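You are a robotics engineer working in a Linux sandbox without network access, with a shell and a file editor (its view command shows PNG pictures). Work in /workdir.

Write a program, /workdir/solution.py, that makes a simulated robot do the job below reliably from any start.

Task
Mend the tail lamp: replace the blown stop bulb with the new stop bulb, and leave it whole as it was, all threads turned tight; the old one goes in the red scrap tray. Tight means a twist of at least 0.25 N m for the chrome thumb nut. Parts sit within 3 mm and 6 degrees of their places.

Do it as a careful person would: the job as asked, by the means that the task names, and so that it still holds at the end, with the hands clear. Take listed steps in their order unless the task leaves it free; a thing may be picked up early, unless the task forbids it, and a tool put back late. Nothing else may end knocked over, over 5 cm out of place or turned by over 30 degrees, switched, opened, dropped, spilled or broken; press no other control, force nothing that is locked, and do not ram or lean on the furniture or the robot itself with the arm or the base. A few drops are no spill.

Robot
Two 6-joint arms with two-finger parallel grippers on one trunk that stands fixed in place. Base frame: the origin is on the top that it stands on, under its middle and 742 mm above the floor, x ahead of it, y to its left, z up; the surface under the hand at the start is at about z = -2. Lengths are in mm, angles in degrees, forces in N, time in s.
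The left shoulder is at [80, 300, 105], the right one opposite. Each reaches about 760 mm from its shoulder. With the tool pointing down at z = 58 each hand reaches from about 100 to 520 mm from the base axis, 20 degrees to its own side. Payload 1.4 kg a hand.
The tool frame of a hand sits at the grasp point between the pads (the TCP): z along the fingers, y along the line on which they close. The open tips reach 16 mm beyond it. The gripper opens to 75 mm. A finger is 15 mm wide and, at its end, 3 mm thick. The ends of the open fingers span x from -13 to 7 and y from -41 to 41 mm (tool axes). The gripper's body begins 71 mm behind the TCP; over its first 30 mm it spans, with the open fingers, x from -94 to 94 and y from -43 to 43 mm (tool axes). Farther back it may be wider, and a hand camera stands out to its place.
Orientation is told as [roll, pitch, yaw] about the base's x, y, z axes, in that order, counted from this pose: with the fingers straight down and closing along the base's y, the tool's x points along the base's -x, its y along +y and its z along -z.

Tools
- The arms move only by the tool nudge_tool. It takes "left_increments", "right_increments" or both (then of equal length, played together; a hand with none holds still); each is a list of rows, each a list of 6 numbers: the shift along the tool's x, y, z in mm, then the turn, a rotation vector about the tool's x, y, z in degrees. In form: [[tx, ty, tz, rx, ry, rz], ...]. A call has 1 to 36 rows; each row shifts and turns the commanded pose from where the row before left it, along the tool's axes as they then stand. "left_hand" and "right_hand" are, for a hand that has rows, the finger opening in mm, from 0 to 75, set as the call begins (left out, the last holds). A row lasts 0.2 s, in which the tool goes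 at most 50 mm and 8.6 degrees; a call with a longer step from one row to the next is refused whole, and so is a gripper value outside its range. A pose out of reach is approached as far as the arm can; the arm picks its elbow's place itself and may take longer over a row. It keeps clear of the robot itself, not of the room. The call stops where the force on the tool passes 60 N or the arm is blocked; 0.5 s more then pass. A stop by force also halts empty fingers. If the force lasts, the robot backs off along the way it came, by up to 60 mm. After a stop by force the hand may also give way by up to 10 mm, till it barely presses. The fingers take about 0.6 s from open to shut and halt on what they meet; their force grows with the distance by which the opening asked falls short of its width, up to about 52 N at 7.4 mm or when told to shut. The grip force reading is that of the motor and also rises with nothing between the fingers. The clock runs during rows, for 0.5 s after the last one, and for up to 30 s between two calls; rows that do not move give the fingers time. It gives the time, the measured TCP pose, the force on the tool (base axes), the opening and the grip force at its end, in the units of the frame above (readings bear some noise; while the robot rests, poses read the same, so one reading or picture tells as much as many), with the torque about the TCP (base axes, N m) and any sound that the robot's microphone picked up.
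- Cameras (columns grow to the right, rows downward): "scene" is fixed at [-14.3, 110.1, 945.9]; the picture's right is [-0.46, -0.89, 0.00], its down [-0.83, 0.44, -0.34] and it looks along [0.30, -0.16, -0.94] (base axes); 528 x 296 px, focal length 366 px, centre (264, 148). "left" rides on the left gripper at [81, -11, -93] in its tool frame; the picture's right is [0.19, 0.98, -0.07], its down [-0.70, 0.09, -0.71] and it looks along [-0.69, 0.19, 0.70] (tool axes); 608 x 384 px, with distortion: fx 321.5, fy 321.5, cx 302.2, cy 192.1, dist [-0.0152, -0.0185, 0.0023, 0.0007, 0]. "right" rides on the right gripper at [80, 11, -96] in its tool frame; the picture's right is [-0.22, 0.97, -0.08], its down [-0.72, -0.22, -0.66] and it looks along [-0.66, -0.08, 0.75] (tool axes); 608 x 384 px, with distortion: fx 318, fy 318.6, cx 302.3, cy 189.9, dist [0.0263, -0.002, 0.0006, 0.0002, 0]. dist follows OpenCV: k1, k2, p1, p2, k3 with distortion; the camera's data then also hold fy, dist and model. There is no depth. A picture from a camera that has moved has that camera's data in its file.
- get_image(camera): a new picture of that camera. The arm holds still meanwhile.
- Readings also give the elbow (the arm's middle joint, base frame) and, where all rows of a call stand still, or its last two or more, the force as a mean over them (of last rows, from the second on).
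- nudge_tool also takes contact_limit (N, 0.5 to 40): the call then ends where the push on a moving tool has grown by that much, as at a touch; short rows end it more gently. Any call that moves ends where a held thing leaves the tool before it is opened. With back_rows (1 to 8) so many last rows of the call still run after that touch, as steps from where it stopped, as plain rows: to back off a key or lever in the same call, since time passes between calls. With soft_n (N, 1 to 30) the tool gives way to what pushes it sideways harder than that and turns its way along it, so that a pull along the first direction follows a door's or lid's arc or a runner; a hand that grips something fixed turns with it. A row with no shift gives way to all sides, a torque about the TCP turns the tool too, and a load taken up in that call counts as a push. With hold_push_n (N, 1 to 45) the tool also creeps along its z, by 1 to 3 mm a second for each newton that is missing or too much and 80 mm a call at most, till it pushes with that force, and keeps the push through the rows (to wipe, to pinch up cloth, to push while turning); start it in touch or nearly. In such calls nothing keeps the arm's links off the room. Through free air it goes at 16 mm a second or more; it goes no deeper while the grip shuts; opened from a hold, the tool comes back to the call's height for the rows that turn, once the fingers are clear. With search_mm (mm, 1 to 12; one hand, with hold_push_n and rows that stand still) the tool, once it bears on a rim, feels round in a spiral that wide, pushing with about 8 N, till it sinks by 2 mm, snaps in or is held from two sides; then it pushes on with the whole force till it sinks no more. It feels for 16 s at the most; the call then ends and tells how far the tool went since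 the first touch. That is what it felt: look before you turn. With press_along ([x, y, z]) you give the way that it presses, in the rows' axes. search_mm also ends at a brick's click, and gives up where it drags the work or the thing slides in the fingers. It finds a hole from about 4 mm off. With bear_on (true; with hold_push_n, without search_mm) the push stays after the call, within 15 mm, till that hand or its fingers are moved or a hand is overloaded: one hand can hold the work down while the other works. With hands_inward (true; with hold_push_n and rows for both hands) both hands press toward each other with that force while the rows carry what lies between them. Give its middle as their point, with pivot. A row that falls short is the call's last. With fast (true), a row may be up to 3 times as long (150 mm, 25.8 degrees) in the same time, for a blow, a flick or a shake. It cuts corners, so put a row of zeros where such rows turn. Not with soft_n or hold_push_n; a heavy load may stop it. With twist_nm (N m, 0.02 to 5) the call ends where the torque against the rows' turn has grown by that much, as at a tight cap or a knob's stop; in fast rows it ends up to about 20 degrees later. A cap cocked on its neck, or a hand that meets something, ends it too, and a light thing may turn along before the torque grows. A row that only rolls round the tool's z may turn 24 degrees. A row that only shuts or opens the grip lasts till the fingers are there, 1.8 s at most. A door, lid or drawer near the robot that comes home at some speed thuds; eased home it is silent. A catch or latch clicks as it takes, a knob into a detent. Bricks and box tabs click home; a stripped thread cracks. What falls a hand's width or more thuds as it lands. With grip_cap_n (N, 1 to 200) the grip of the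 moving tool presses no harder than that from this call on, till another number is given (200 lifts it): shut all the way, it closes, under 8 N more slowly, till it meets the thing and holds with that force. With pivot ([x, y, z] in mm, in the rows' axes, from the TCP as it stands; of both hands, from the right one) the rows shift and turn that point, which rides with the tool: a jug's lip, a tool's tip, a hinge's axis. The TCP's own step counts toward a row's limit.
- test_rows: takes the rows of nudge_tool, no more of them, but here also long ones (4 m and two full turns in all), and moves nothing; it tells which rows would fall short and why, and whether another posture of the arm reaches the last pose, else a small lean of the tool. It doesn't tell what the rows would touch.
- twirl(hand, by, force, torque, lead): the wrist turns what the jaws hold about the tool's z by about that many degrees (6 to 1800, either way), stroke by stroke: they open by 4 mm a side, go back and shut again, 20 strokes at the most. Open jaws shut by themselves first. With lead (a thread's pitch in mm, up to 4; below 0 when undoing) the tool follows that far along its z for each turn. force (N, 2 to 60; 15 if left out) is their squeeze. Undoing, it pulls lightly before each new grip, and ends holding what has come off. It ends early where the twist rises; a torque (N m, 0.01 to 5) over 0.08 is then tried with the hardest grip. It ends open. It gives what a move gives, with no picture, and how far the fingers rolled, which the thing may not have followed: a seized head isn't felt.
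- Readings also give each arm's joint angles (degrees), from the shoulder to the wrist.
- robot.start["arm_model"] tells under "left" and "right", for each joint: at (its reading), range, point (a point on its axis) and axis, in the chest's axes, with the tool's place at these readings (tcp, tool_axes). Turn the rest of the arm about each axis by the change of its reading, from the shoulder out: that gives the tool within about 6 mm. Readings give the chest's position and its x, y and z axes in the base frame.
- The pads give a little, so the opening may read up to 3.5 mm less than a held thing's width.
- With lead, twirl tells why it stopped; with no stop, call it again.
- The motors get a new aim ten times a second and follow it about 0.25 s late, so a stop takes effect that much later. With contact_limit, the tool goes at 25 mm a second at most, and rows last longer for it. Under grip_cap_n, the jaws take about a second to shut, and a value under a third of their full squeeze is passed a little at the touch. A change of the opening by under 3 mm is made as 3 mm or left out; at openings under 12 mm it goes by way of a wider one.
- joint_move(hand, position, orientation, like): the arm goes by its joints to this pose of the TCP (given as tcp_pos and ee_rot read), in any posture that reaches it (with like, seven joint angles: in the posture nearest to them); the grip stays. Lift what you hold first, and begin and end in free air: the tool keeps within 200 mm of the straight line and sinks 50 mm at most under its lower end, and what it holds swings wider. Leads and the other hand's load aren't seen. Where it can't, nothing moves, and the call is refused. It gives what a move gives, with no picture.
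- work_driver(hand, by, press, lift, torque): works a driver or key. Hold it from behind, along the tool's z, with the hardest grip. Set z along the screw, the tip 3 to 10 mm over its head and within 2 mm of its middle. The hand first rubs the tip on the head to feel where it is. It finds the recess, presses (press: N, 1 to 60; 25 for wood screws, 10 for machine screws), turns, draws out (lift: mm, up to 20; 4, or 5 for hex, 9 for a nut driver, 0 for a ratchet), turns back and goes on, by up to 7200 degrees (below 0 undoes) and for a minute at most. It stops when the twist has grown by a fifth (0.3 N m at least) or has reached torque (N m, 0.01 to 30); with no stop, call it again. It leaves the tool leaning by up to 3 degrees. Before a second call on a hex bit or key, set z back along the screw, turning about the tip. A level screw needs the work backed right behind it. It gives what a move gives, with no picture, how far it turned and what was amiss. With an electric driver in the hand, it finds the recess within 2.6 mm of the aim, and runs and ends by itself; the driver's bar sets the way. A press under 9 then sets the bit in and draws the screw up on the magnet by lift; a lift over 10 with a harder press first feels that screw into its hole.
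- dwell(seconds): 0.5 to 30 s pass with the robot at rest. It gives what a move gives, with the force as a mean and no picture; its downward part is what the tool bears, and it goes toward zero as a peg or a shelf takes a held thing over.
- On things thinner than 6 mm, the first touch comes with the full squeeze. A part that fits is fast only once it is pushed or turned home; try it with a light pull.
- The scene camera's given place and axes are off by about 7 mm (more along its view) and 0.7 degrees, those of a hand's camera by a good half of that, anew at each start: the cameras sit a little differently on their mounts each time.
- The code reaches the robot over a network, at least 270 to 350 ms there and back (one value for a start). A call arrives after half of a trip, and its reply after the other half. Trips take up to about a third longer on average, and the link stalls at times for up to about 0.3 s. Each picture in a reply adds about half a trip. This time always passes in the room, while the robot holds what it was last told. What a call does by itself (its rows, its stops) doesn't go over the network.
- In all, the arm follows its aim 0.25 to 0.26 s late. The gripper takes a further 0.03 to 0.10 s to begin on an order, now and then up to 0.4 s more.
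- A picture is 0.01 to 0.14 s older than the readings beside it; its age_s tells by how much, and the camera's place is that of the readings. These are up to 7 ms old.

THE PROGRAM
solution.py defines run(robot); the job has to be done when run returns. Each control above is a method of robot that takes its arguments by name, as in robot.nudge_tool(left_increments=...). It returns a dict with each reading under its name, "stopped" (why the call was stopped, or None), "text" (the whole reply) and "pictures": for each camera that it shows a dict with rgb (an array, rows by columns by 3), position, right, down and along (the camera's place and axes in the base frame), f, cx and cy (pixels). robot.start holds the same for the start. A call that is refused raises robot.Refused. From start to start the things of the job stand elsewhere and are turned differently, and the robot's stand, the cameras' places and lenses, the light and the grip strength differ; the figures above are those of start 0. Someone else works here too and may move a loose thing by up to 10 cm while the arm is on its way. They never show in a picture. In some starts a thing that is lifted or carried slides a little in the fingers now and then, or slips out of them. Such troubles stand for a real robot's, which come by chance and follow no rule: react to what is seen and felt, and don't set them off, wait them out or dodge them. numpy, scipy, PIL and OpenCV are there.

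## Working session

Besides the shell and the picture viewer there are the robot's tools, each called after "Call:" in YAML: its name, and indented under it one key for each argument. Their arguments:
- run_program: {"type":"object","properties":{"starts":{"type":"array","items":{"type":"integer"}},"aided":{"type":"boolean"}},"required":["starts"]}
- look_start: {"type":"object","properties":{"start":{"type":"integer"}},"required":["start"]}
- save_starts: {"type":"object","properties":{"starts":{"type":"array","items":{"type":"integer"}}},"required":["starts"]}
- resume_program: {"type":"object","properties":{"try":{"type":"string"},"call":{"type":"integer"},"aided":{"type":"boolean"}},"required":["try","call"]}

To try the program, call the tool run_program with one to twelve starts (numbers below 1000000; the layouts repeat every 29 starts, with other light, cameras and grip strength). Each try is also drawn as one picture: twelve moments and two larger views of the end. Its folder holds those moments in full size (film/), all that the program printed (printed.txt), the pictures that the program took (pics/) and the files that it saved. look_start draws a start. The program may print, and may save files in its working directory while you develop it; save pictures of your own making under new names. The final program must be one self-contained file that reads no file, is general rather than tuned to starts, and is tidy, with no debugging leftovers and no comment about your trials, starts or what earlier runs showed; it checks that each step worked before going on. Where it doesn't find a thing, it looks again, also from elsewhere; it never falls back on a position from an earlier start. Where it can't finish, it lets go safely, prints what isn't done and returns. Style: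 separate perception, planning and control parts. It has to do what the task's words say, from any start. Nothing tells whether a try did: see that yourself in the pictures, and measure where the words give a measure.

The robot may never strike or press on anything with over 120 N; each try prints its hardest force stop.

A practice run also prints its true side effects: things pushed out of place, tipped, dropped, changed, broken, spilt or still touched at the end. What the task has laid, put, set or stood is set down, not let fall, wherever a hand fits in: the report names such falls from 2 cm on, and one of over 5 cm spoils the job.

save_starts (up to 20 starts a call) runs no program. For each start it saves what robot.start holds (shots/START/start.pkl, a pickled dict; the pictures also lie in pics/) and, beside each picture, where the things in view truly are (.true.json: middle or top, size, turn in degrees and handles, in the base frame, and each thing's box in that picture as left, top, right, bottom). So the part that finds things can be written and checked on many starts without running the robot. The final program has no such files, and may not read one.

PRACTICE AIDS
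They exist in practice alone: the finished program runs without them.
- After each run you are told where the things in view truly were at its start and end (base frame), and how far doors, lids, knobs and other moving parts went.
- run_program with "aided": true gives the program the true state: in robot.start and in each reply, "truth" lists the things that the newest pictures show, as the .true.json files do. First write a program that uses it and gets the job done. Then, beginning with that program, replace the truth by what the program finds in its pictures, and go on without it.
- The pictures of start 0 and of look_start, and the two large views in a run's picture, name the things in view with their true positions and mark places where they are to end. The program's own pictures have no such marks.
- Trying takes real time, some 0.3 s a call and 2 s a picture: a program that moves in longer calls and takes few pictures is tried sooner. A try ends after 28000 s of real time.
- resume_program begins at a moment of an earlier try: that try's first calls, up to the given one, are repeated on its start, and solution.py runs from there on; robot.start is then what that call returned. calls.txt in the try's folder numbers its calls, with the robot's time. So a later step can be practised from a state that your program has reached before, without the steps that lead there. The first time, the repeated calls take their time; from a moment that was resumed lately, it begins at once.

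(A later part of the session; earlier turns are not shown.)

```bash
cd /workdir && cat src/80_job.py
```

```text
# ======================================================================
# The job
# ======================================================================

class Repair(Worker):
    SNUG, TIGHT = 0.2, 0.35
    FIRM_GRIP, HARDEST_GRIP = 40, 200
    ATTEMPTS = 5

    # ------------------------------------------------------------------ turning nuts

    def come_to_nut(self, stroke, yaw):
        nut, arm = stroke.nut, self.arms[stroke.side]
        self.go(arm, stroke.tool(yaw, nut.RISE), nut.opening)
        known = nut.pose[2, 3] - nut.seat[2, 3]
        seen = self.bench.height_in_seat(nut, self.look(arm), known)
        height = known if seen is None else np.clip(seen, 0, nut.LANDING)
        self.descend(arm, stroke.tool(yaw, height), nut.RISE - height)
        return arm, height

    def grip_nut(self, stroke, yaw, height, force=None):
        arm, nut = self.arms[stroke.side], stroke.nut
        nut.pose = raised(nut.seat, height)
        arm.settle(stroke.tool(yaw, height), 1.5, 3)
        self.clasp(arm, nut, force)

    def wind_back(self, stroke, yaws, height):
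        arm = self.arms[stroke.side]
        arm.set_fingers(stroke.nut.opening)
        arm.trace([stroke.tool(yaw, height) for yaw in yaws], 30)

    def unscrew(self, nut):
        """Turns a nut until a light pull lifts it; ends holding it."""
        stroke = self.planner.stroke(nut)
        yaws, share = stroke.yaws, np.ptp(stroke.yaws) / 360
        arm, height = self.come_to_nut(stroke, yaws[0])
        for _ in range(int(12 / share)):
            self.grip_nut(stroke, yaws[0], height, self.HARDEST_GRIP if height < 1.5 else None)
            height = min(height + share * nut.PITCH, nut.LANDING)
            arm.trace([stroke.tool(yaw, height) for yaw in yaws[1:]], 30, bearing=True, rest=1)
            if height > nut.LANDING - 1.8 and arm.tug():
                nut.pose = arm.pose @ inverse(stroke.grasp)
                arm.take_up(nut)
                arm.line(stroke.tool(yaws[-1], nut.RISE), 5, rest=1)
                self.look(arm)
                return arm
            self.wind_back(stroke, yaws[-2::-1], height)
        arm.line(stroke.tool(yaws[0], nut.RISE))
        raise Trouble(f"the {nut.name} does not come off")

    def turn_down(self, stroke, height, twist, yaws, stride, push=0.0, force=None):
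        """One clockwise stroke; tells whether the nut withstood it with that twist."""
        arm = self.arms[stroke.side]
        self.grip_nut(stroke, yaws[0], height, force)
        reply = arm.trace([stroke.tool(yaw, height - push) for yaw in yaws[1:]], stride, bearing=True, twist_nm=twist)
        reached = np.argmin([angle_between(stroke.tool(yaw, 0)[:3, 1], arm.pose[:3, 1]) for yaw in yaws])
        if push and not reply["stopped"]:
            arm.ease()
        self.wind_back(stroke, yaws[reached::-1], height)
        return bool(reply["stopped"])

    def screw_down(self, nut):
        """Turns a nut until it withstands the full twist, and sees that it is down on its seat."""
        stroke = self.planner.stroke(nut)
        yaws, share = stroke.yaws[::-1], np.ptp(stroke.yaws) / 360
        arm, height = self.come_to_nut(stroke, yaws[0])
        for _ in range(int(12 / share)):
            tight = (self.turn_down(stroke, height, self.SNUG, yaws, 30, push=4.0 * (height > nut.LANDING - 1.5))
                     and self.turn_down(stroke, height, self.TIGHT, yaws[:10], 2.5, force=self.HARDEST_GRIP))
            if tight:
                break
            height = max(height - share * nut.PITCH, 0)
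        arm.line(stroke.tool(yaws[0], nut.RISE), rest=1)
        self.check_seat(nut, 0, 0)
        if not tight:
            raise Trouble(f"the {nut.name} does not get tight")

    # ------------------------------------------------------------------ steps

    def take_stock(self):
        self.survey()
        for thing in (self.bench.tray, self.bench.lamp.new_bulb):
            self.views.append(self.find(thing))
        self.bench.map_clutter(self.views)

    def spots_for(self, part):
        """Places to put a part by that leave room for the surround and for the work on the socket."""
        lamp, reserved = self.bench.lamp, []
        if lamp.surround.seated and part is not lamp.surround:
            spots = self.planner.spots(lamp.surround, lamp.surround.seat)
            carry = self.planner.carry(lamp.surround, spots, False)
            _, spot = self.planner.destination(carry.side, lamp.surround, carry.grasp, spots)
            reserved = apply(spot, lamp.surround.cloud())
        if part is lamp.lens:
            reserved = apply(part.seat, np.vstack([ring(radius) for radius in (60, 90, 120)]))
        return self.planner.spots(part, part.seat, reserved)

    def take_off(self, part):
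        if not part.seated:
            self.find(part)
        if part.seated:
            spots = self.spots_for(part)
            self.put_by(self.unscrew(part) if isinstance(part, Nut) else self.fetch(part, spots), spots)

    def scrap(self, bulb):
        tray = self.bench.tray
        arm = self.fetch(bulb, self.planner.places_in(tray, bulb))
        self.find(tray)
        goal, _ = self.hover(arm, self.planner.places_in(tray, bulb))
        self.lower(arm, goal)
        self.release(arm)
        self.find(tray)

    def press_home(self, bulb):
        """Pushes a bulb down, harder each time, until it withstands a light pull."""
        arm = self.pick(bulb, self.planner.carry(bulb, [(place, 0.0) for place in bulb.alike(bulb.seat)], True),
                        self.FIRM_GRIP)
        start = arm.pose
        for force in (34, 41, 48):
            arm.bear_down(force)
            loose = arm.tug()
            if not loose:
                break
            arm.line(start, 3, bearing=True)
        self.release(arm)
        self.check_seat(bulb, 0, bulb.LANDING if loose else 0)
        if loose:
            raise Trouble(f"the {bulb.name} does not hold in its socket")

    def put_on(self, part):
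        if not part.seated:
            self.seat(part)
        if isinstance(part, Bulb):
            self.press_home(part)
        elif isinstance(part, Nut):
            self.screw_down(part)

    def steps(self):
        yield "find the lamp, the tray and the new bulb", self.take_stock
        lamp = self.bench.lamp
        covers = [lamp.lens, lamp.surround] + lamp.nuts
        plan = [("take off", self.take_off, part) for part in covers[::-1]]
        plan += [("scrap", self.scrap, lamp.old_bulb), ("put in", self.put_on, lamp.new_bulb)]
        plan += [("put back", self.put_on, part) for part in covers]
        for verb, action, part in plan:
            yield f"{verb} the {part.name}", functools.partial(action, part)
        yield "draw the hands back", functools.partial(self.engage, None)

    def recover(self):
        arm = self.busy
        if arm and arm.load:
            self.put_by(arm, self.planner.spots(arm.load, arm.pose))

    def attempt(self, action):
        for tries_left in reversed(range(self.ATTEMPTS)):
            try:
                self.recover()
                return action()
            except Trouble:
                if not tries_left:
                    raise

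    def run(self):
        for name, action in self.steps():
            try:
                self.attempt(action)
            except Trouble as trouble:
                print(f"Not done: {name}, and what follows it ({trouble}).")
                return


def run(robot):
    Repair(robot).run()
```

```bash
cd /workdir && cat src/10_geometry.py src/20_shape.py
```

```text
import contextlib
import functools
import itertools
from collections import namedtuple

import cv2
import numpy as np
from scipy import ndimage
from scipy.spatial import ConvexHull
from scipy.spatial.transform import Rotation


# ======================================================================
# Geometry: poses are 4 x 4 matrices, lengths in mm, angles in degrees
# ======================================================================

X, Y, Z = np.eye(3)


def pose(axes=np.eye(3), origin=(0, 0, 0)):
    result = np.eye(4)
    result[:3, :3] = axes
    result[:3, 3] = origin
    return result


def shift(x=0.0, y=0.0, z=0.0):
    return pose(origin=(x, y, z))


def cross_matrix(v):
    return np.array([[0, -v[2], v[1]], [v[2], 0, -v[0]], [-v[1], v[0], 0]])


def turn(axis, angle):
    k, a = cross_matrix(axis), np.radians(angle)
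    return pose(np.eye(3) + np.sin(a) * k + (1 - np.cos(a)) * k @ k)


def inverse(p):
    return pose(p[:3, :3].T, -p[:3, :3].T @ p[:3, 3])


def apply(p, points):
    return np.asarray(points, float) @ p[:3, :3].T + p[:3, 3]


def unit(v):
    return v / np.maximum(np.linalg.norm(v, axis=-1, keepdims=True), 1e-12)


def from_step(step):
    """The pose made of a shift step[:3] and a rotation vector step[3:]."""
    spin = np.asarray(step[3:], float)
    result = turn(unit(spin), np.linalg.norm(spin))
    result[:3, 3] = step[:3]
    return result


def step_between(a, b):
    """The shift and rotation vector, in the axes of pose a, that lead to pose b."""
    m = inverse(a) @ b
    return np.r_[m[:3, 3], Rotation.from_matrix(m[:3, :3]).as_rotvec(degrees=True)]


def heading(v):
    return np.degrees(np.arctan2(v[1], v[0]))


def wrap(angle, period=360.0):
    return (angle + period / 2) % period - period / 2


def angle_between(a, b):
    return np.degrees(np.arccos(np.clip(unit(a) @ unit(b), -1, 1)))


def flat_pose(x, y, z, yaw):
    return shift(x, y, z) @ turn(Z, yaw)


def raised(p, height):
    return shift(z=height) @ p


def distance(a, b):
    """How far two poses are apart, seen from above."""
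    return np.linalg.norm(a[:2, 3] - b[:2, 3])


def ramp(value, low, high):
    return np.clip((value - low) / (high - low), 0, 1)


def lattice(xs, ys, zs):
    return np.array(list(itertools.product(xs, ys, zs)), float)


def distance_to_rod(points, a, b, radius):
    along = ((points - a) @ (b - a) / ((b - a) @ (b - a))).clip(0, 1)
    return np.linalg.norm(points - a - along[..., None] * (b - a), axis=-1) - radius


def spread_about(frame, sigmas):
    """The spread of a thing's pose if it may shift and turn so much in a frame given in its own axes."""
    carry = np.kron(np.eye(2), frame[:3, :3])
    carry[:3, 3:] = np.radians(cross_matrix(frame[:3, 3]) @ frame[:3, :3])
    return carry * sigmas


# ======================================================================
# Perception: shapes, and how they are fitted to the edges in a picture
# ======================================================================

class Shape:
    """Convex solids and drawn lines; tells which edges are seen from where.

    Each edge holds its two ends and the normals of the faces beside it.
    """

    def __init__(self, edges=np.zeros((0, 4, 3)), sharp=np.zeros(0, bool), solids=()):
        self.edges, self.sharp, self.solids = edges, sharp, list(solids)

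    @classmethod
    def solid(cls, *corners, crease=50):
        points = np.vstack(corners).astype(float)
        hull = ConvexHull(points)
        normals = hull.equations[:, :3]
        edges = np.array([[*points[np.delete(hull.simplices[i], k)], normals[i], normals[j]]
                          for i, beside in enumerate(hull.neighbors) for k, j in enumerate(beside)
                          if j > i and normals[i] @ normals[j] < 0.99999])
        sharp = (edges[:, 2] * edges[:, 3]).sum(1) < np.cos(np.radians(crease))
        return cls(edges, sharp, [np.unique(hull.equations.round(5), axis=0)])

    @classmethod
    def line(cls, points, facing=Z, closed=True):
        points = np.asarray(points, float)
        pairs = zip(points, np.roll(points, -1, axis=0)) if closed else zip(points, points[1:])
        edges = np.array([[a, b, facing, facing] for a, b in pairs])
        return cls(edges, np.ones(len(edges), bool))

    def __add__(self, other):
        return Shape(np.vstack([self.edges, other.edges]), np.r_[self.sharp, other.sharp],
                     self.solids + other.solids)

    def blank(self):
        """The same bulk, hiding what is behind it, without edges of its own."""
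        return Shape(solids=self.solids)

    def at(self, place):
        edges = self.edges @ place[:3, :3].T
        edges[:, :2] += place[:3, 3]
        return Shape(edges, self.sharp, [planes @ inverse(place) for planes in self.solids])

    def sized(self, factor):
        return Shape(self.edges * [[factor], [factor], [1], [1]], self.sharp,
                     [planes * [1, 1, 1, factor] for planes in self.solids])

    def hides(self, points, eye, slack=0.15):
        hidden = np.zeros(len(points), bool)
        for planes in self.solids:
            start = points @ planes[:, :3].T + planes[:, 3] + slack
            slope = planes[:, :3] @ eye + planes[:, 3] + slack - start
            crossing = -start / np.where(np.abs(slope) < 1e-9, 1e-9, slope)
            enter = np.where(slope <= -1e-9, crossing, 0).max(1).clip(0, None)
            leave = np.where(slope > -1e-9, crossing, 1).min(1).clip(None, 1)
            hidden |= enter < leave
        return hidden

    def contour(self, eye):
        """The ends of the edges that show as outline or crease, hidden or not."""
        front = ((eye - self.edges[:, :1]) * self.edges[:, 2:]).sum(2) > 0
        return self.edges[(front[:, 0] != front[:, 1]) | (front.all(1) & self.sharp), :2]

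    def outline(self, eye, spacing=0.011):
        """Visible points on the contour, about spacing radians apart, and their tangents."""
        ends = self.contour(eye)
        rays = unit(ends - eye)
        spans = np.linalg.norm(rays[:, 0] - rays[:, 1], axis=1)
        marks = np.arange(spacing / 2, spans.sum(), spacing)
        total = np.cumsum(spans)
        index = np.minimum(np.searchsorted(total, marks), len(spans) - 1)
        along = ends[index, 1] - ends[index, 0]
        points = ends[index, 1] - along * ((total[index] - marks) / spans[index])[:, None]
        seen = ~self.hides(points, eye)
        return points[seen], unit(along[seen])


class Picture:
    """One camera picture: its optics, its colours and its edges."""

    DIRECTIONS = 12

    def __init__(self, data):
        self.rgb = np.ascontiguousarray(data["rgb"]).astype(np.float32)
        self.size = np.array(self.rgb.shape[1::-1])
        self.focal = np.array([data["f"], data.get("fy", data["f"])], float)
        self.centre = np.array([data["cx"], data["cy"]], float) - 0.5
        self.dist = np.array(data.get("dist", np.zeros(5)), float)
        u, _, vt = np.linalg.svd(np.array([data["right"], data["down"], data["along"]]).T)
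        self.stated = pose(u @ vt, data["position"])
        self.tone = cv2.GaussianBlur(np.log(self.rgb + 30), (0, 0), 0.7)
        self.slopes = [cv2.Scharr(self.tone, -1, *order, scale=1 / 32) for order in ((1, 0), (0, 1))]
        self.grain = float(min(np.median(np.linalg.norm(s, axis=2)) for s in self.slopes))
        self._nearness = None

    def project(self, points):
        """Pixels of points given in the camera's axes."""
        flat = (points[..., :2] / np.maximum(points[..., 2:], 1)).clip(-1.6, 1.6)
        x, y = flat[..., 0], flat[..., 1]
        k1, k2, p1, p2, k3 = self.dist
        r2 = np.minimum(x * x + y * y, 2.6)
        gain = 1 + r2 * (k1 + r2 * (k2 + r2 * k3))
        bent = np.stack([x * gain + 2 * p1 * x * y + p2 * (r2 + 2 * x * x),
                         y * gain + 2 * p2 * x * y + p1 * (r2 + 2 * y * y)], -1)
        return bent * self.focal + self.centre

    def rays(self, pixels):
        """Unit rays, in the camera's axes, through pixels."""
        bent = (np.asarray(pixels, float).reshape(-1, 1, 2) - self.centre) / self.focal
        flat = cv2.undistortPoints(bent, np.eye(3), self.dist)[:, 0]
        return unit(np.c_[flat, np.ones(len(flat))])

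    def shows(self, points, border=3):
        pixels = self.project(points)
        return ((pixels > border) & (pixels < self.size - 1 - border)).all(-1) & (points[..., 2] > 15)

    @staticmethod
    def sample(image, pixels):
        grid = np.atleast_3d(pixels.T).T if pixels.ndim < 3 else pixels
        values = cv2.remap(image, np.ascontiguousarray(grid, np.float32), None, cv2.INTER_LINEAR,
                           borderMode=cv2.BORDER_REPLICATE)
        return values.reshape(pixels.shape[:-1] + image.shape[2:])

    def clarity(self, strength):
        """From 0 for an edge lost in the grain to 1 for a plain one."""
        excess = np.maximum(strength - 1.3 * self.grain, 0)
        return excess / (excess + self.grain + 0.006)

    def nearness(self):
        """For a wide and a narrow reach and each direction: how near a clear edge is."""
        if self._nearness is None:
            wide, narrow = [], []
            dx, dy = np.meshgrid(np.arange(-4, 5), np.arange(-4, 5))
            for a in np.arange(self.DIRECTIONS) * np.pi / self.DIRECTIONS:
                c, s = float(np.cos(a)), float(np.sin(a))
                kernel = np.exp(-(dx * c + dy * s) ** 2 / 0.5 - (dy * c - dx * s) ** 2 / 7).astype(np.float32)
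                gx, gy = (cv2.filter2D(slope, -1, kernel / kernel.sum()) for slope in self.slopes)
                across = np.sqrt(np.square(gx * c + gy * s) @ np.ones(3, np.float32))
                along = np.sqrt(np.square(gy * c - gx * s) @ np.ones(3, np.float32))
                beside = [cv2.warpAffine(across, np.float32([[1, 0, k * c], [0, 1, k * s]]), tuple(self.size))
                          for k in (-1, 1)]
                near = self.clarity(across) * ((across >= np.maximum(*beside)) & (across > 2.2 * along))
                narrow.append(cv2.GaussianBlur(cv2.dilate(near, np.ones((3, 3))), (0, 0), 0.9))
                for _ in range(6):
                    near = np.maximum(near, 0.8 * cv2.dilate(near, np.ones((3, 3))))
                wide.append(near)
            self._nearness = np.array([wide, narrow], np.float16)
        return self._nearness

    def edges_across(self, pixels, normals, reach):
        """Offset along each normal to the likeliest edge within reach, and its clarity."""
        steps = np.arange(-reach - 0.5, reach + 0.75, 0.5)
        tangents = normals @ [[0, 1], [-1, 0]]
        line = pixels[:, None] + steps[:, None] * normals[:, None]
        gx, gy = (sum(self.sample(slope, line + k * tangents[:, None]) for k in (-1.4, 0, 1.4)) / 3
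                  for slope in self.slopes)
        across, along = (np.linalg.norm(gx * v[:, 0, None, None] + gy * v[:, 1, None, None], axis=2)
                         for v in (normals, tangents))
        across = cv2.GaussianBlur(across, (3, 1), 0)
        before, here, after = across[:, :-2], across[:, 1:-1], across[:, 2:]
        clarity = self.clarity(here) * ((here > before) & (here >= after) & (here > 1.5 * along[:, 1:-1]))
        offsets = steps[1:-1] + (0.25 * (after - before) / np.maximum(2 * here - before - after, 1e-9)).clip(-1, 1)
        best = np.arange(len(pixels)), (clarity * np.exp(-(offsets / reach) ** 2)).argmax(1)
        return offsets[best], clarity[best]


class Trace:
    """A shape's visible outline in a picture, and how it moves with the shape's pose."""

    def __init__(self, picture, shape, place, screen):
        points, tangents = shape.outline(inverse(place)[:3, 3])
        seen = apply(place, points)
        keep = picture.shows(seen) & ~screen.hides(seen, np.zeros(3))
        self.points, tangents, seen = points[keep], tangents[keep], seen[keep]
        self.pixels = picture.project(seen)
        by_axis = np.stack([picture.project(seen + 0.01 * axis) - self.pixels for axis in place[:3, :3].T], 2) * 100
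        self.normals = unit(np.einsum("nij,nj->ni", by_axis, tangents)) @ [[0, 1], [-1, 0]]
        self.motion = np.concatenate([by_axis, np.radians(np.cross(self.points[:, None], by_axis))], 2)


class Fit:
    """The pose of a shape in the camera's axes that lays its outline on the picture's edges.

    The pose is guess @ from_step(spread @ u), where u has unit variance beforehand.
    screen is what else, in the camera's axes, may hide the shape.
    """

    EDGE_SIGMA = 0.8

    def __init__(self, picture, shape, guess, spread, screen=Shape(), tries=4):
        self.picture, self.shape, self.guess, self.spread, self.screen = picture, shape, guess, spread, screen
        self.place, self.merit, self.match, self.count, self.strain = guess, -np.inf, 0.0, 0, 0.0
        self.information = np.zeros((6, 6))
        for seed in self._seeds(tries):
            self._refine(seed)

    @property
    def sure(self):
        return self.merit > 0.37

    def _seeds(self, tries):
        """Rough poses from a random search that narrows round by round."""
        trace = Trace(self.picture, self.shape, self.guess, self.screen)
        count = len(trace.pixels)
        if count < 8:
            return []
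        seeds = [np.zeros(self.spread.shape[1])]
        some = slice(None, None, 1 + count // 220)
        pixels, motion = trace.pixels[some], trace.motion[some] @ self.spread
        metric = np.einsum("nij,nik->jk", motion, motion) / len(pixels)
        if np.trace(metric) < 1.5 ** 2 or not tries:
            return seeds
        angles = np.arctan2(trace.normals[some, 1], trace.normals[some, 0])
        direction = np.round(angles * Picture.DIRECTIONS / np.pi).astype(int) % Picture.DIRECTIONS
        rng = np.random.default_rng(0)
        best = np.array(seeds)
        for level, reach, keep in ((0, 1e3, 60), (0, 4, 40), (0, 2.5, 30), (1, 1.5, 16), (1, 0.8, tries)):
            scatter = np.linalg.cholesky(np.linalg.inv(metric / reach ** 2 + np.eye(len(metric)) / 1.5))
            trials = np.vstack([best, np.repeat(best, 4000 // len(best), axis=0)])
            trials[len(best):] += rng.normal(size=trials[len(best):].shape) @ scatter.T
            moved = pixels + (trials @ motion.reshape(-1, len(metric)).T).reshape(len(trials), -1, 2)
            moved = (moved + 0.5).astype(int).clip(0, self.picture.size - 1)
            scores = self.picture.nearness()[level][direction, moved[..., 1], moved[..., 0]].mean(1, dtype=float)
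            scores -= 0.003 * (trials ** 2).sum(1)
            best = []
            while len(best) < keep and scores.max() > -np.inf:
                best.append(trials[scores.argmax()])
                apart = trials - best[-1]
                scores[((apart @ metric) * apart).sum(1) < 2.0 ** 2] = -np.inf
            best = np.array(best)
        return seeds + list(best)

    def _refine(self, u):
        for reach in (3.5, 3, 2.5, 2, 2, 1.5, 1.5, 1.5):
            trace = Trace(self.picture, self.shape, self.guess @ from_step(self.spread @ u), self.screen)
            if len(trace.pixels) < 8:
                return
            offsets, clarity = self.picture.edges_across(trace.pixels, trace.normals, reach)
            weights = clarity ** 2 / (1 + (offsets / (0.4 * reach)) ** 2) / self.EDGE_SIGMA ** 2
            rows = np.einsum("ni,nij->nj", trace.normals, trace.motion)
            information = rows.T @ (rows * weights[:, None])
            u = u + np.linalg.solve(self.spread.T @ information @ self.spread + np.eye(len(u)),
                                    self.spread.T @ rows.T @ (weights * offsets) - u)
        support = clarity * np.exp(-(offsets / 1.2) ** 2)
        merit = support.sum() / (len(support) + 10) - 0.002 * u @ u
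        if merit > self.merit:
            self.place, self.information = self.guess @ from_step(self.spread @ u), information
            self.merit, self.match, self.count = merit, support.mean(), len(support)
            self.strain = np.linalg.norm(u)


def ring(radius, z=0.0, x=0.0, y=0.0, corners=24, phase=0.0):
    a = np.radians(phase) + np.arange(corners) * 2 * np.pi / corners
    return np.c_[x + radius * np.cos(a), y + radius * np.sin(a), np.full(corners, z)]


def oblong(half_x, half_y, z=0.0, radius=0.0):
    """A level rectangle round the z axis, its corners rounded with that radius."""
    arc = np.radians(np.linspace(0, 90, 6 if radius else 1))
    return np.array([[sx * (half_x - radius) + radius * np.cos(a + k * np.pi / 2),
                      sy * (half_y - radius) + radius * np.sin(a + k * np.pi / 2), z]
                     for k, (sx, sy) in enumerate([(1, 1), (-1, 1), (-1, -1), (1, -1)]) for a in arc])


def block(half_x, half_y, low, high, radius=0.0):
    return Shape.solid(oblong(half_x, half_y, low, radius), oblong(half_x, half_y, high, radius))


def lathed(*profile, **options):
    """A convex solid of revolution through the (radius, z) pairs."""
    return Shape.solid(*(ring(radius, z) for radius, z in profile), **options)


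def rod(a, b, radius):
    """The bulk round the line from a to b."""
    normals = unit(np.delete(lattice(*[(-1, 0, 1)] * 3), 13, axis=0))
    return Shape(solids=[np.c_[normals, -np.maximum(normals @ a, normals @ b) - radius]])
```

```bash
cd /workdir && cat src/30_parts.py
```

```text
# ======================================================================
# Perception: what the things look like. The lamp's make is always the same, but its
# size varies, so all its measures are multiplied by one factor that is found by sight.
# ======================================================================

FINGERS_DOWN = pose(np.diag([-1.0, 1.0, -1.0]))
FINGER_OUTLINE = np.array([[7.21, 16.33, -35], [7.09, 7.21, -12.97], [6.97, 2.41, 13.84], [6.97, -0.32, 13.84],
                           [-3.77, -0.32, 13.93], [-16.63, -0.26, 0], [-34.83, 1.0, -20], [-50.22, 2.05, -37]])


def finger_outline(opening):
    """The edges of both fingers that a hand camera sees, in the tool's axes."""
    one = FINGER_OUTLINE + [0, opening / 2, 0]
    return Shape.line(one, X, closed=False) + Shape.line(one * [1, -1, 1], X, closed=False)


def hand_bulk(opening, pad=0.9):
    """The fingers and the gripper's body as a screen, in the tool's axes."""
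    def section(z, back, thick):
        return [[x, y + opening / 2, z] for x in (back - pad, 7.2 + pad) for y in (-0.3 - pad, thick + pad)]
    sections = [section(14 + pad, -4, 2.4), section(-13, -29, 7.2), section(-56, -76, 26), section(-72, -94, 26)]
    bulk = Shape.solid(oblong(56, 70, -62) - 38 * X, oblong(56, 70, -75) - 38 * X)
    for side in (1, -1):
        for a, b in zip(sections, sections[1:]):
            bulk += Shape.solid(np.array(a + b) * [1, side, 1])
    return bulk.blank()


class Thing:
    """Something on the bench whose make is known; pose is None while its place isn't.

    BOXES hold it. Other things are put down ELBOW_ROOM farther from it than from anything else,
    and it is looked at from STANDOFF farther away.
    """

    ELBOW_ROOM, STANDOFF = 0.0, 0.0
    size, in_hand = 1.0, None

    def __init__(self, name, place=None):
        self.name, self.pose, self.design = name, place, self.outline()

    def outline(self):
        return Shape()

    @property
    def shape(self):
        return self.design.sized(self.size)

    @property
    def boxes(self):
        return self.size * np.array(self.BOXES, float)

    def bulk(self, margin=0.0):
        return Shape(solids=[np.c_[np.vstack([-np.eye(3), np.eye(3)]), np.r_[low, -high] - margin]
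                             for low, high in self.boxes])

    def cloud(self):
        return np.vstack([lattice(*(np.linspace(a, b, 2 + int((b - a) / 18)) for a, b in box.T)) for box in self.boxes])

    def distance(self, points):
        boxes = self.boxes
        beyond = np.abs(apply(inverse(self.pose), points)[..., None, :] - boxes.mean(1)) - np.ptp(boxes, axis=1) / 2
        return (np.linalg.norm(beyond.clip(0), axis=-1) + beyond.max(-1).clip(None, 0)).min(-1)


class Housing(Thing):
    """What is bolted to the bench. Its frame lies on the bench under its middle, x toward the red lens."""

    STUD_X, SOCKET_X, PLATE_TOP = 115.0, 39.65, 49.5
    BOXES = [((-125, -24, 0), (125, 24, PLATE_TOP)), ((7, -17, 0), (13, 17, 55)), ((66, -17, 0), (73, 17, 55)),
             ((69, -55, 0), (110, 55, 7)), ((-110, -55, 0), (-69, 55, 7)),
             ((112, -3, 0), (118, 3, 71)), ((-118, -3, 0), (-112, 3, 71))]

    def outline(self):
        shape = block(124.7, 24.15, 43, self.PLATE_TOP, 16) + Shape.line(ring(16.95, self.PLATE_TOP, self.SOCKET_X))
        foot = Shape.line(oblong(19.9, 54.75, 3.2)) + block(13, 21, 0, 45).blank()
        foot += Shape.line(ring(5, 7.5, y=41.7)) + Shape.line(ring(5, 7.5, y=-41.7))
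        stud = Shape.line(ring(11.1, 52.5)) + lathed((2.8, 52.5), (2.8, 70))
        rib = block(2.75, 17, self.PLATE_TOP, 54.7)
        for end in (1, -1):
            shape += foot.at(shift(end * 89.3)) + stud.at(shift(end * self.STUD_X))
            shape += rib.at(shift(self.SOCKET_X + end * 29.9))
        return shape


class Loose(Thing):
    """A thing that is searched for. Its frame lies in the middle of its underside.

    INSIDE are points within it, and AROUND points beside which the bench shows.
    It looks alike in WAYS turns about z, and is tried in steps of YAW_STEP.
    """

    WAYS, YAW_STEP = 2, 6

    def colour(self, view):
        """An image that is one where its colour shows."""
        return 1 - view.coloured(355, 12, 0.55)

    def likeness(self, view, place, offsets):
        """From 0 to 1: whether marks of its own show at that pose, moved by each of the offsets."""
        return 1.0

    def lying(self):
        """Its pose at rest on the point of the bench under it."""
        return np.eye(4)

    def alike(self, place):
        return [place @ turn(Z, 360 * k / self.WAYS) for k in range(self.WAYS)]


class Tray(Loose):
    FLOOR, STANDOFF = 4.0, 45.0
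    BOXES = [((-60, -49, 0), (60, 49, FLOOR)), ((-60, -49, 0), (-47, 49, 28)), ((47, -49, 0), (60, 49, 28)),
             ((-60, -49, 0), (60, -37, 28)), ((-60, 37, 0), (60, 49, 28))]
    INSIDE = lattice([0, -48, -24, 24, 48], [0, -40, 40], [22, 2])
    AROUND = np.vstack([lattice([-84, 84], [-25, 0, 25], [12]), lattice([-36, -12, 12, 36], [-73, 73], [12])])

    def colour(self, view):
        """Red, with the label and what lies in it painted over."""
        reach = 5 if view.name == "scene" else 21
        return cv2.morphologyEx(view.coloured(0, 20, 0.27), cv2.MORPH_CLOSE, np.ones((reach, reach)))


class Part(Loose):
    """A piece of the lamp.

    The fingers take it across WIDTH with the force SQUEEZE, GRIP_HEIGHT above its underside, after
    opening by ROOM more. RISE above its seat it is clear of the lamp; ENTRY above it, it meets
    what holds it in place; LANDING above it, it comes to rest when it is put on.
    It may lie off by SLACK in the fingers and by PLAY in its seat. To go in, its tip and its
    ends, SPAN from the tip, have to be lined up to within PRECISION; if it SLIDES, it can feel its way.
    """

    ROOM, LANDING, SPAN, PRECISION, SLIDES = 16.0, 0.0, 0.0, 0.35, True
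    tip = np.zeros(3)

    def __init__(self, name, housing, x, seated=True):
        self.housing, self.x, self.seated = housing, x, seated
        super().__init__(name, self.seat if seated else None)

    @property
    def size(self):
        return self.housing.size

    @property
    def seat(self):
        return self.housing.pose @ shift(self.x * self.size, 0, self.SEAT_HEIGHT * self.size)

    @property
    def width(self):
        return self.WIDTH * self.size

    @property
    def opening(self):
        return min(self.width + self.ROOM, 75.0)

    def steadied(self, spread):
        """That spread without any turn about its axis, if it is round."""
        return spread * np.c_[[1, 1, 1, 1, 1, self.WAYS == 2]]

    def settings(self):
        """Poses in which it can be let go over a point, each with a cost."""
        return [(self.lying(), 0.0)]

    def grasps(self):
        """Poses of the tool in its frame, each with a cost and whether it can be seated so."""
        return [(shift(z=self.GRIP_HEIGHT - 10 + abs(pitch) / 10) @ turn(Y, pitch) @ shift(z=10) @ FINGERS_DOWN,
                 abs(pitch) / 4, True) for pitch in (0, -10, 10, -20, 20, -30)]


class Nut(Part):
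    BOXES = [((-11.5, -11.5, 0), (11.5, 11.5, 14.9))]
    INSIDE = np.vstack([[0, 0, 8], ring(8.5, 14.9, corners=10), ring(6, 6, corners=6)])
    AROUND = ring(24, 7.5, corners=16)
    WAYS, YAW_STEP = 12, 360
    WIDTH, SQUEEZE, GRIP_HEIGHT, ROOM = 24.8, 30.0, 19.5, 14.0
    SEAT_HEIGHT, RISE, ENTRY, LANDING, PITCH = 61.7, 30.0, 10.5, 5.5, 0.9
    SLACK, PLAY = (1.2, 0.5, 1.2, 0.7, 2, 0.1), (0.5, 0.5, 2.5, 0.7, 0.7, 0)

    def outline(self):
        bore = Shape.line(ring(3.2, 14.9)) + Shape.line(ring(3.2), -Z)
        return lathed((12.12, 4), (12.12, 14.9)) + lathed((8, 0), (8, 4)) + bore


class Surround(Part):
    BOXES = [((-129, -29, 0), (-77, 29, 9)), ((77, -29, 0), (129, 29, 9)),
             ((-77, -29, 0), (77, -23, 9)), ((-77, 23, 0), (77, 29, 9))]
    INSIDE = np.vstack([lattice([100, 86, 120, -86, -100, -120], [0, -17, 17], [9]),
                        lattice([-60, -20, 20, 60], [-26, 26], [5])])
    AROUND = np.vstack([lattice([-65, -40, 0, 40, 65], [-10, 10], [5]), lattice([-143, 143], [-12, 12], [5]),
                        lattice([-110, -60, 0, 60, 110], [-41, 41], [5])])
    YAW_STEP, STANDOFF = 3, 30.0
    WIDTH, SQUEEZE, GRIP_HEIGHT = 57.7, 40.0, 17.5
    SEAT_HEIGHT, RISE, ENTRY, SPAN = 52.7, 46.0, 19.5, Housing.STUD_X
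    SLACK, PLAY = (1.5, 0.5, 1.2, 0.7, 1.5, 0.7), (0.7, 0.7, 3, 1, 1, 0.4)

    def outline(self):
        holes = [Shape.line(ring(3.6, 9, end * Housing.STUD_X)) for end in (1, -1)]
        return sum(holes, block(130, 28.85, 0, 9, 20) + Shape.line(oblong(77.45, 23.4, 9)))


class Lens(Part):
    BOXES = [((-38, -24, 0), (38, 24, 37.45))]
    INSIDE = lattice([0, -29, 29], [0, -16, 16], [18, 4, 33])
    AROUND = np.vstack([lattice([-62, 62], [-15, 0, 15], [18]), lattice([-28, -10, 10, 28], [-48, 48], [18])])
    WIDTH, SQUEEZE, GRIP_HEIGHT, ROOM = 45.0, 20.0, 26.0, 20.0
    SEAT_HEIGHT, RISE, ENTRY, SPAN, PRECISION = 49.6, 44.0, 6.0, 36.0, 0.5
    SLACK, PLAY = (1.5, 0.5, 1.2, 1, 2, 1), (1.5, 1.5, 2.5, 2.5, 2.5, 2)

    def outline(self):
        dome = Shape.solid(oblong(36.5, 23.35, 0, 7.1), oblong(36, 21.9, 32.7, 7.1), oblong(32.9, 19, 37.45, 5.1),
                           crease=100)
        return dome + Shape.line(oblong(38.6, 25.9, 0.7, 2.7))

    def colour(self, view):
        return view.coloured(0, 20, 0.5)


class Bulb(Part):
    """Its frame lies in the middle of its glass, z away from its cap."""

    GLASS, CAP, LENGTH, LYING_TILT = 11.9, 7.47, 32.65, 81.0
    BOXES = [((-10, -10, -14), (10, 10, 10)), ((-7, -7, -LENGTH), (7, 7, -14))]
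    INSIDE = np.vstack([lattice([0], [0, -6, 6], [0, -6, 6]), lattice([0], [-3, 3], [-15, -19, -23, -26, -28])])
    AROUND = np.vstack([lattice([0], [-22, 22], [-8, 3]), lattice([0], [-16, 16], [-30, -21, 16]),
                        lattice([0], [-6, 6], [-42, 22])])
    WAYS, YAW_STEP, SLIDES = 24, 10, False
    WIDTH, SQUEEZE, ROOM = 23.8, 24.0, 13.0
    SEAT_HEIGHT, RISE, ENTRY, LANDING, PRECISION = 65.5, 34.0, 16.8, 4.5, 0.45
    SLACK, PLAY = (1.2, 0.5, 1.2, 4, 4, 4), (1, 1, 4, 3, 3, 0)

    def outline(self):
        angles = np.radians(np.arange(-15, 90, 15))
        dome = zip(self.GLASS * np.cos(angles), 12.3 * np.sin(angles))
        profiles = [[(7.8, -15.15), (8.8, -11.5), (10.58, -8), *dome], [(7.8, -15.15), (9.26, -15.85), (9.26, -17.2)],
                    [(self.CAP, -17.2), (self.CAP, -31.7), (5.07, -self.LENGTH)]]
        return sum((lathed(*profile, crease=100) for profile in profiles), Shape())

    @property
    def tip(self):
        return -self.LENGTH * self.size * Z

    def likeness(self, view, place, offsets):
        """Its brass cap is warmer in colour than its glass."""
        glass, cap = (view.read(view.tint.sum(2), offsets[:, None] + apply(place, lattice([0], ys, zs)))
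                      for ys, zs in (((-6, 0, 6), (-6, 0, 6)), ((-4, 0, 4), (-25, -29))))
        return ramp(np.median(cap, axis=1) - np.percentile(glass, 75, axis=1), -0.1, 0.2)

    def lying(self):
        return shift(z=self.GLASS * self.size) @ turn(Y, self.LYING_TILT)

    def settings(self):
        leaning = [(shift(z=self.size * (self.LENGTH * np.cos(a) + self.CAP * np.sin(a))) @ turn(Y, np.degrees(a)),
                    8 - 6 * a) for a in np.radians([45, 32, 20])]
        return super().settings() + leaning

    def alike(self, place):
        return super().alike(place) if place[2, 2] > 0.98 else [place]

    def grasps(self):
        """From above, or slanting so that a lying bulb can be stood up, or askew to get at it in a corner."""
        grasps = [(turn(Z, flip) @ turn(Y, pitch) @ shift(z=5.5) @ FINGERS_DOWN, abs(pitch) / 4, True)
                  for pitch in (0, -12, -24) for flip in (0, 180)]
        for slant, roll, skew, flip in itertools.product((48, 53, 58, 68, 81, 96, 111), (0, 15, -15), (0, 20, -20),
                                                         (0, 180)):
            grasp = turn(Z, roll) @ turn(Y, -slant) @ turn(Z, flip + skew) @ shift(z=7 + abs(roll) / 6)
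            seats = slant < 60 and not (roll or skew or flip)
            cost = abs(slant - 53) / 20 if seats else abs(slant - 81) / 30 + abs(roll) / 5 + abs(skew) / 10
            grasps.append((grasp @ FINGERS_DOWN, 12 + cost, seats))
        return grasps


class NewBulb(Bulb):
    ELBOW_ROOM = 25.0

    def likeness(self, view, place, offsets):
        """Its glass is also paler than the bench."""
        middles = (offsets + place[:3, 3])[:, None]
        glass, bench = (np.median(view.read(view.pallor, middles + ring(radius, corners=8)), axis=1) for radius in (5, 24))
        return super().likeness(view, place, offsets) * ramp(glass / (bench + 1), 1.3, 1.8)


class Lamp:
    """The housing and all its parts."""

    def __init__(self, place):
        housing = self.housing = Housing("lamp", place)
        self.nuts = [Nut("nut at the red end", housing, Housing.STUD_X),
                     Nut("nut at the amber end", housing, -Housing.STUD_X)]
        self.surround = Surround("surround", housing, 0)
        self.lens = Lens("red lens", housing, Housing.SOCKET_X)
        self.amber_lens = Lens("amber lens", housing, -Housing.SOCKET_X)
        self.old_bulb = Bulb("blown bulb", housing, Housing.SOCKET_X)
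        self.new_bulb = NewBulb("new bulb", housing, Housing.SOCKET_X, seated=False)
        self.parts = self.nuts + [self.surround, self.lens, self.amber_lens, self.old_bulb, self.new_bulb]

    def shape(self):
        """The housing with what is seated on it, in its own frame."""
        back = inverse(self.housing.pose)
        return sum((part.shape.at(back @ part.pose) for part in self.parts if part.seated), self.housing.shape)

    def resize(self, size):
        offsets = {part: inverse(part.seat) @ part.pose for part in self.parts if part.seated}
        self.housing.size = size
        for part, offset in offsets.items():
            part.pose = part.seat @ offset
```

```bash
cd /workdir && cat src/40_calibration.py src/50_bench.py
```

```text
# ======================================================================
# Perception: where the hands truly are
# ======================================================================

SIDES = ("right", "left")


class Linkage:
    """One arm's kinematics, with the errors between its motors and its fingertips."""

    LINKS = np.array([264.04, 252.2, 74.0])
    ELBOW_BEND = 13.77
    SHOULDER_OUT = 20.0
    TCP = np.array([44.0, 0.0, 166.3])
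    LOW = np.array([-148.0, -88, 2, -88, 2, -118])
    HIGH = np.array([173.0, 118, 175, 88, 178, 118])
    # Likely size of the errors: joint zeros, sag of three joints, the foot's place, the tool's place.
    SPREAD = np.array([1.5, 1.8, 1.8, 2.2, 1.8, 3.2, 0.1, 0.25, 0.6,
                       2, 2, 2, 0.3, 0.3, 0.01, 0.8, 0.5, 0.8, 0.2, 0.2, 0.2])

    def __init__(self, side, errors=np.zeros(len(SPREAD)), stand=np.eye(4)):
        self.side, self.errors = side, errors
        self.sense = 1 if side == "right" else -1
        self.foot = stand @ shift(60, -300 * self.sense, 105) @ from_step(errors[9:15])
        self.tool = FINGERS_DOWN @ shift(*self.TCP) @ from_step(errors[15:])

    def leans(self, q):
        return np.radians(np.cumsum(q[1:4]) - [0, self.ELBOW_BEND, 0])

    def deviation(self, q):
        loads = np.cumsum((np.sin(self.leans(q)) * [9, 6, 1.2] - [0, 6, 0])[::-1])[::-1]
        return self.errors[:6] + np.r_[0, self.errors[6:9] * loads, 0, 0]

    def tool_pose(self, q):
        q = q + self.deviation(q)
        leans = self.leans(q)
        wrist = shift(self.SHOULDER_OUT + self.LINKS @ np.sin(leans), 0, self.LINKS @ np.cos(leans))
        return (self.foot @ turn(Z, self.sense * q[0]) @ wrist @ turn(Y, q[1:4].sum() - 180)
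                @ turn(X, self.sense * (90 - q[4])) @ turn(Z, -self.sense * q[5]) @ self.tool)

    def rods(self, q):
        """The column, upper arm, forearm and hand, each as two ends and a radius."""
        leans = self.leans(q + self.deviation(q))
        links = self.LINKS[:, None] * np.c_[np.sin(leans), np.zeros(3), np.cos(leans)]
        points = np.cumsum([[0, 0, -105], [self.SHOULDER_OUT, 0, 105], links[0], links[1], 2.6 * links[2]], axis=0)
        points = apply(self.foot @ turn(Z, self.sense * (q[0] + self.errors[0])), points)
        return list(zip(points, points[1:], (47, 42, 42, 65)))

    def joints_for(self, tool):
        """The joint readings at that pose; they leave the joints' range if it is out of reach."""
        wrist = inverse(self.foot) @ tool @ inverse(self.tool)
        swing = heading(wrist[:3, 3])
        m = turn(Z, -swing) @ wrist
        lean = np.pi + np.arctan2(m[0, 2], m[2, 2])
        upper, fore, last = self.LINKS
        out, up = m[0, 3] - self.SHOULDER_OUT - last * np.sin(lean), m[2, 3] - last * np.cos(lean)
        bend = np.arccos(np.clip((out ** 2 + up ** 2 - upper ** 2 - fore ** 2) / (2 * upper * fore), -1, 1))
        shoulder = np.degrees(np.arctan2(out, up) - np.arctan2(fore * np.sin(bend), upper + fore * np.cos(bend)))
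        elbow = np.degrees(bend) + self.ELBOW_BEND if bend > 0.25 else -90.0
        true = np.array([self.sense * swing, shoulder, elbow, np.degrees(lean) - shoulder - elbow,
                         90 + self.sense * np.degrees(np.arcsin(np.clip(m[1, 2], -1, 1))),
                         -self.sense * np.degrees(np.arctan2(m[1, 0], m[1, 1]))])
        return true - self.deviation(true - self.deviation(true))

    def leeway(self, q):
        """How far the joints are from the ends of their ranges."""
        return min((q - self.LOW).min(), (self.HIGH - q).min())


def camera_mount(picture, tool, opening):
    """A hand camera's pose in the tool's axes, from where it sees the fingers."""
    stated = inverse(tool) @ picture.stated
    spread = spread_about(stated, [2.4, 2.4, 5, 0.25, 0.25, 0.25])
    return inverse(Fit(picture, finger_outline(opening), inverse(stated), spread).place)


class Sighting:
    """The lamp as one hand camera saw it at given joint readings."""

    PLAY = np.array([0.7, 0.7, 0.5, 0.2, 0.2, 0.2])

    def __init__(self, side, q, in_tool, information, size):
        self.side, self.q, self.in_tool, self.size = side, q, in_tool, size
        carry = spread_about(inverse(in_tool), np.ones(6))
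        information = carry.T @ information @ carry
        self.weight = np.linalg.solve(np.eye(6) + information * self.PLAY ** 2, information)
        self.linear = None


class Calibration:
    """Both arms' errors and the lamp's size, from all sightings of the lamp.

    The bench frame, in which all places are told, lies near the robot's base frame but is tied to
    the lamp, with z = 0 on the bench. stand is the base frame in it.
    """

    def __init__(self, mounts, lamp):
        self.mounts, self.sightings = mounts, []
        self.lamp = shift(z=-lamp[2, 3]) @ lamp
        self.mean = np.r_[np.zeros(2 * len(Linkage.SPREAD)), lamp[:3, 3], heading(lamp[:3, 0]), 1.0]
        self.spread = np.r_[Linkage.SPREAD, Linkage.SPREAD, 15, 15, 4, 4, 0.05]
        self.state, self.covariance = np.zeros(len(self.mean)), np.eye(len(self.mean))
        self.linkages, self.stand, self.size = self._unpack(self.state)

    def _unpack(self, state):
        values = self.mean + self.spread * state
        stand = self.lamp @ inverse(flat_pose(*values[-5:-1]))
        linkages = {side: Linkage(side, errors, stand) for side, errors in zip(SIDES, values[:-5].reshape(2, -1))}
        return linkages, stand, values[-1]

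    def _lamp_in_camera(self, model, side, q, size):
        """Where a lamp of that size would be to look as the model has it."""
        linkages, _, true_size = model
        place = inverse(linkages[side].tool_pose(q) @ self.mounts[side]) @ self.lamp
        place[:3, 3] *= size / true_size
        return place

    def _miss(self, model, sighting):
        """The step from the tool's pose by the model to its pose by the sighting."""
        expected = self.mounts[sighting.side] @ self._lamp_in_camera(model, sighting.side, sighting.q, sighting.size)
        return step_between(inverse(expected), inverse(sighting.in_tool))

    def _neighbours(self):
        return [self._unpack(self.state + 1e-3 * axis) for axis in np.eye(len(self.state))]

    def expect(self, side, q):
        """The lamp's likely pose in a hand camera's axes and the spread of that pose."""
        place, *others = (self._lamp_in_camera(model, side, q, self.size)
                          for model in [self._unpack(self.state)] + self._neighbours())
        slopes = np.array([step_between(place, other) for other in others]).T * 1e3
        doubt = 1.5 * slopes @ self.covariance @ slopes.T + np.diag([1.5] * 3 + [0.5] * 3) ** 2
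        return place, np.linalg.cholesky(doubt)

    def add(self, side, q, fit):
        """Takes a fit of the lamp in; returns the tool's present play, as a step in its axes."""
        new = Sighting(side, q, self.mounts[side] @ fit.place, fit.information, self.size)
        self.sightings.append(new)
        for turn_number in range(4):
            model, neighbours = self._unpack(self.state), None
            normal, pull = np.eye(len(self.state)), -self.state
            for sighting in self.sightings:
                if sighting.linear is None or np.abs(sighting.linear[0] - self.state).max() > 0.4:
                    neighbours = neighbours or self._neighbours()
                    miss = self._miss(model, sighting)
                    slopes = np.array([self._miss(other, sighting) - miss for other in neighbours]).T * 1e3
                    sighting.linear = self.state, miss, slopes
                state, miss, slopes = sighting.linear
                miss = miss + slopes @ (self.state - state)
                weight = sighting.weight / (1 + miss @ sighting.weight @ miss / 20 if turn_number else 1)
                normal, pull = normal + slopes.T @ weight @ slopes, pull - slopes.T @ weight @ miss
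            self.covariance = np.linalg.inv(normal)
            self.state = self.state + self.covariance @ pull
        model = self.linkages, self.stand, self.size = self._unpack(self.state)
        return Sighting.PLAY ** 2 * (new.weight @ self._miss(model, new))


# ======================================================================
# Perception: all that is known of the bench
# ======================================================================

class Bench:
    """Keeps track of the hands, the lamp, the loose things and the clutter, picture by picture."""

    def __init__(self, mounts, lamp):
        self.calibration = Calibration(mounts, lamp)
        self.lamp, self.tray = Lamp(self.calibration.lamp), Tray("scrap tray")
        self.colours, self.clutter = {}, None

    def things(self, but=None):
        """The things whose places are known, other than what a hand holds."""
        return [thing for thing in [self.lamp.housing, self.tray] + self.lamp.parts
                if thing is not but and thing.pose is not None and thing.in_hand is None]

    def bulk(self, but=None, margin=0.0):
        return sum((thing.bulk(margin).at(thing.pose) for thing in self.things(but)), Shape())

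    def mast(self):
        """The camera mast between the arms, as rods."""
        foot, collar, top = apply(self.calibration.stand, [[0, 0, 0], [0, 0, 55], [-30, 0, 500]])
        return [(foot, collar, 48), (collar, top, 30)]

    def scene_view(self, picture, joints):
        """The fixed camera's view, set right by where it shows the lamp."""
        view = View("scene", picture, self.calibration.stand @ picture.stated)
        fit = view.fit(self.lamp.shape(), self.lamp.housing.pose, [15, 15, 0.01, 0.01, 0.01, 1])
        if fit.match > 0.3:
            view.camera = self.lamp.housing.pose @ inverse(fit.place)
        rods = self.mast() + [r for side in SIDES for r in self.calibration.linkages[side].rods(joints[side])]
        view.robot = sum((rod(a, b, radius + 10) for a, b, radius in rods), Shape()).at(inverse(view.camera))
        return view

    def hand_view(self, side, picture, joints, opening, load):
        linkages, mount = self.calibration.linkages, self.calibration.mounts[side]
        camera = linkages[side].tool_pose(joints[side]) @ mount
        hand = hand_bulk(opening) + (load.bulk(1.5).at(load.in_hand) if load else Shape())
        rods = self.mast() + [r for s in SIDES for r in linkages[s].rods(joints[s])[:2 if s == side else 4]]
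        body = sum((rod(*r) for r in rods if distance_to_rod(camera[:3, 3], *r) > 25), Shape())
        return View(side, picture, camera, hand.at(inverse(mount)) + body.at(inverse(camera)), joints[side])

    def fit_lamp(self, view):
        return Fit(view.picture, self.lamp.shape(), *self.calibration.expect(view.name, view.joints), view.robot)

    def sight(self, view):
        """Learns what it can from the lamp in a hand's view; returns the tool's present play."""
        fit, play = self.fit_lamp(view), np.zeros(6)
        if fit.match > 0.4 and fit.count > 60:
            play = self.calibration.add(view.name, view.joints, fit)
            self.lamp.resize(self.calibration.size)
        self.place_camera(view, play)
        return play

    def place_camera(self, view, play=np.zeros(6)):
        tool = self.calibration.linkages[view.name].tool_pose(view.joints) @ from_step(play)
        view.camera = tool @ self.calibration.mounts[view.name]

    def calibrate(self, views):
        """Takes in the first views, the plainest one first."""
        fits = [self.fit_lamp(view) for view in views]
        for index in np.argsort([(0.35 - fit.match) * fit.count for fit in fits]):
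            self.sight(views[index])
        for view in views:
            self.place_camera(view)

    def learn_colours(self, views):
        for name in {view.name for view in views}:
            self.colours[name] = BenchColour([view for view in views if view.name == name], self.bulk())

    def map_clutter(self, views):
        self.clutter = Clutter(views, self.colours, self.bulk(margin=3))

    def search(self, thing, view):
        others = self.bulk(but=thing, margin=1) + self.clutter.leaflet
        return Search(view, thing, self.colours[view.name].bare(view), others)

    def leads(self, thing, views):
        """Points where the views show something like the thing, the likeliest first."""
        found = [c for view in views for c in self.search(thing, view).candidates((200, 0), 640)]
        leads = []
        while found:
            best, _ = max(found, key=lambda c: sum(score ** 3 for place, score in found if distance(place, c[0]) < 30))
            leads.append(best[:3, 3])
            found = [c for c in found if distance(c[0], best) > 50]
        return leads

    def follow_load(self, part, view, opening):
        """Finds how a part lies in the fingers now; tells whether it was seen."""
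        tool = view.camera @ inverse(self.calibration.mounts[view.name])
        view = View(view.name, view.picture, view.camera, hand_bulk(opening).at(inverse(view.camera) @ tool))
        pads = inverse(part.in_hand) @ shift(z=9)
        fits = [view.fit(part.shape, tool @ part.in_hand, part.steadied(spread_about(pads, np.multiply(part.SLACK, k))),
                         self.bulk()) for k in (1, [3, 1, 3, 1, 4, 1])]
        best = fits[1] if fits[1].merit > fits[0].merit + 0.06 else fits[0]
        if best.sure:
            part.in_hand = inverse(tool) @ best.pose
        return best.sure

    def height_in_seat(self, part, view, expected):
        """How far above its seat a part is seen, square over it; None if it isn't seen so."""
        spread = part.steadied(np.diag(part.PLAY))
        fit = view.fit(part.shape, raised(part.seat, expected), spread, self.bulk(but=part))
        offset = step_between(part.seat, fit.pose)
        square = np.linalg.norm(offset[:2]) < 2.8 and np.linalg.norm(offset[3:]) < 5
        return offset[2] if fit.sure and square else None

    def is_bare(self, view, points):
        """Whether nothing shows on the bench at those of the points that are in sight."""
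        valid = view.uncovered(self.bulk(margin=2))
        covered = view.read(valid * self.colours[view.name].covered(view), points)
        return (covered > 0.7).sum() < 3 + 0.01 * len(points)
```

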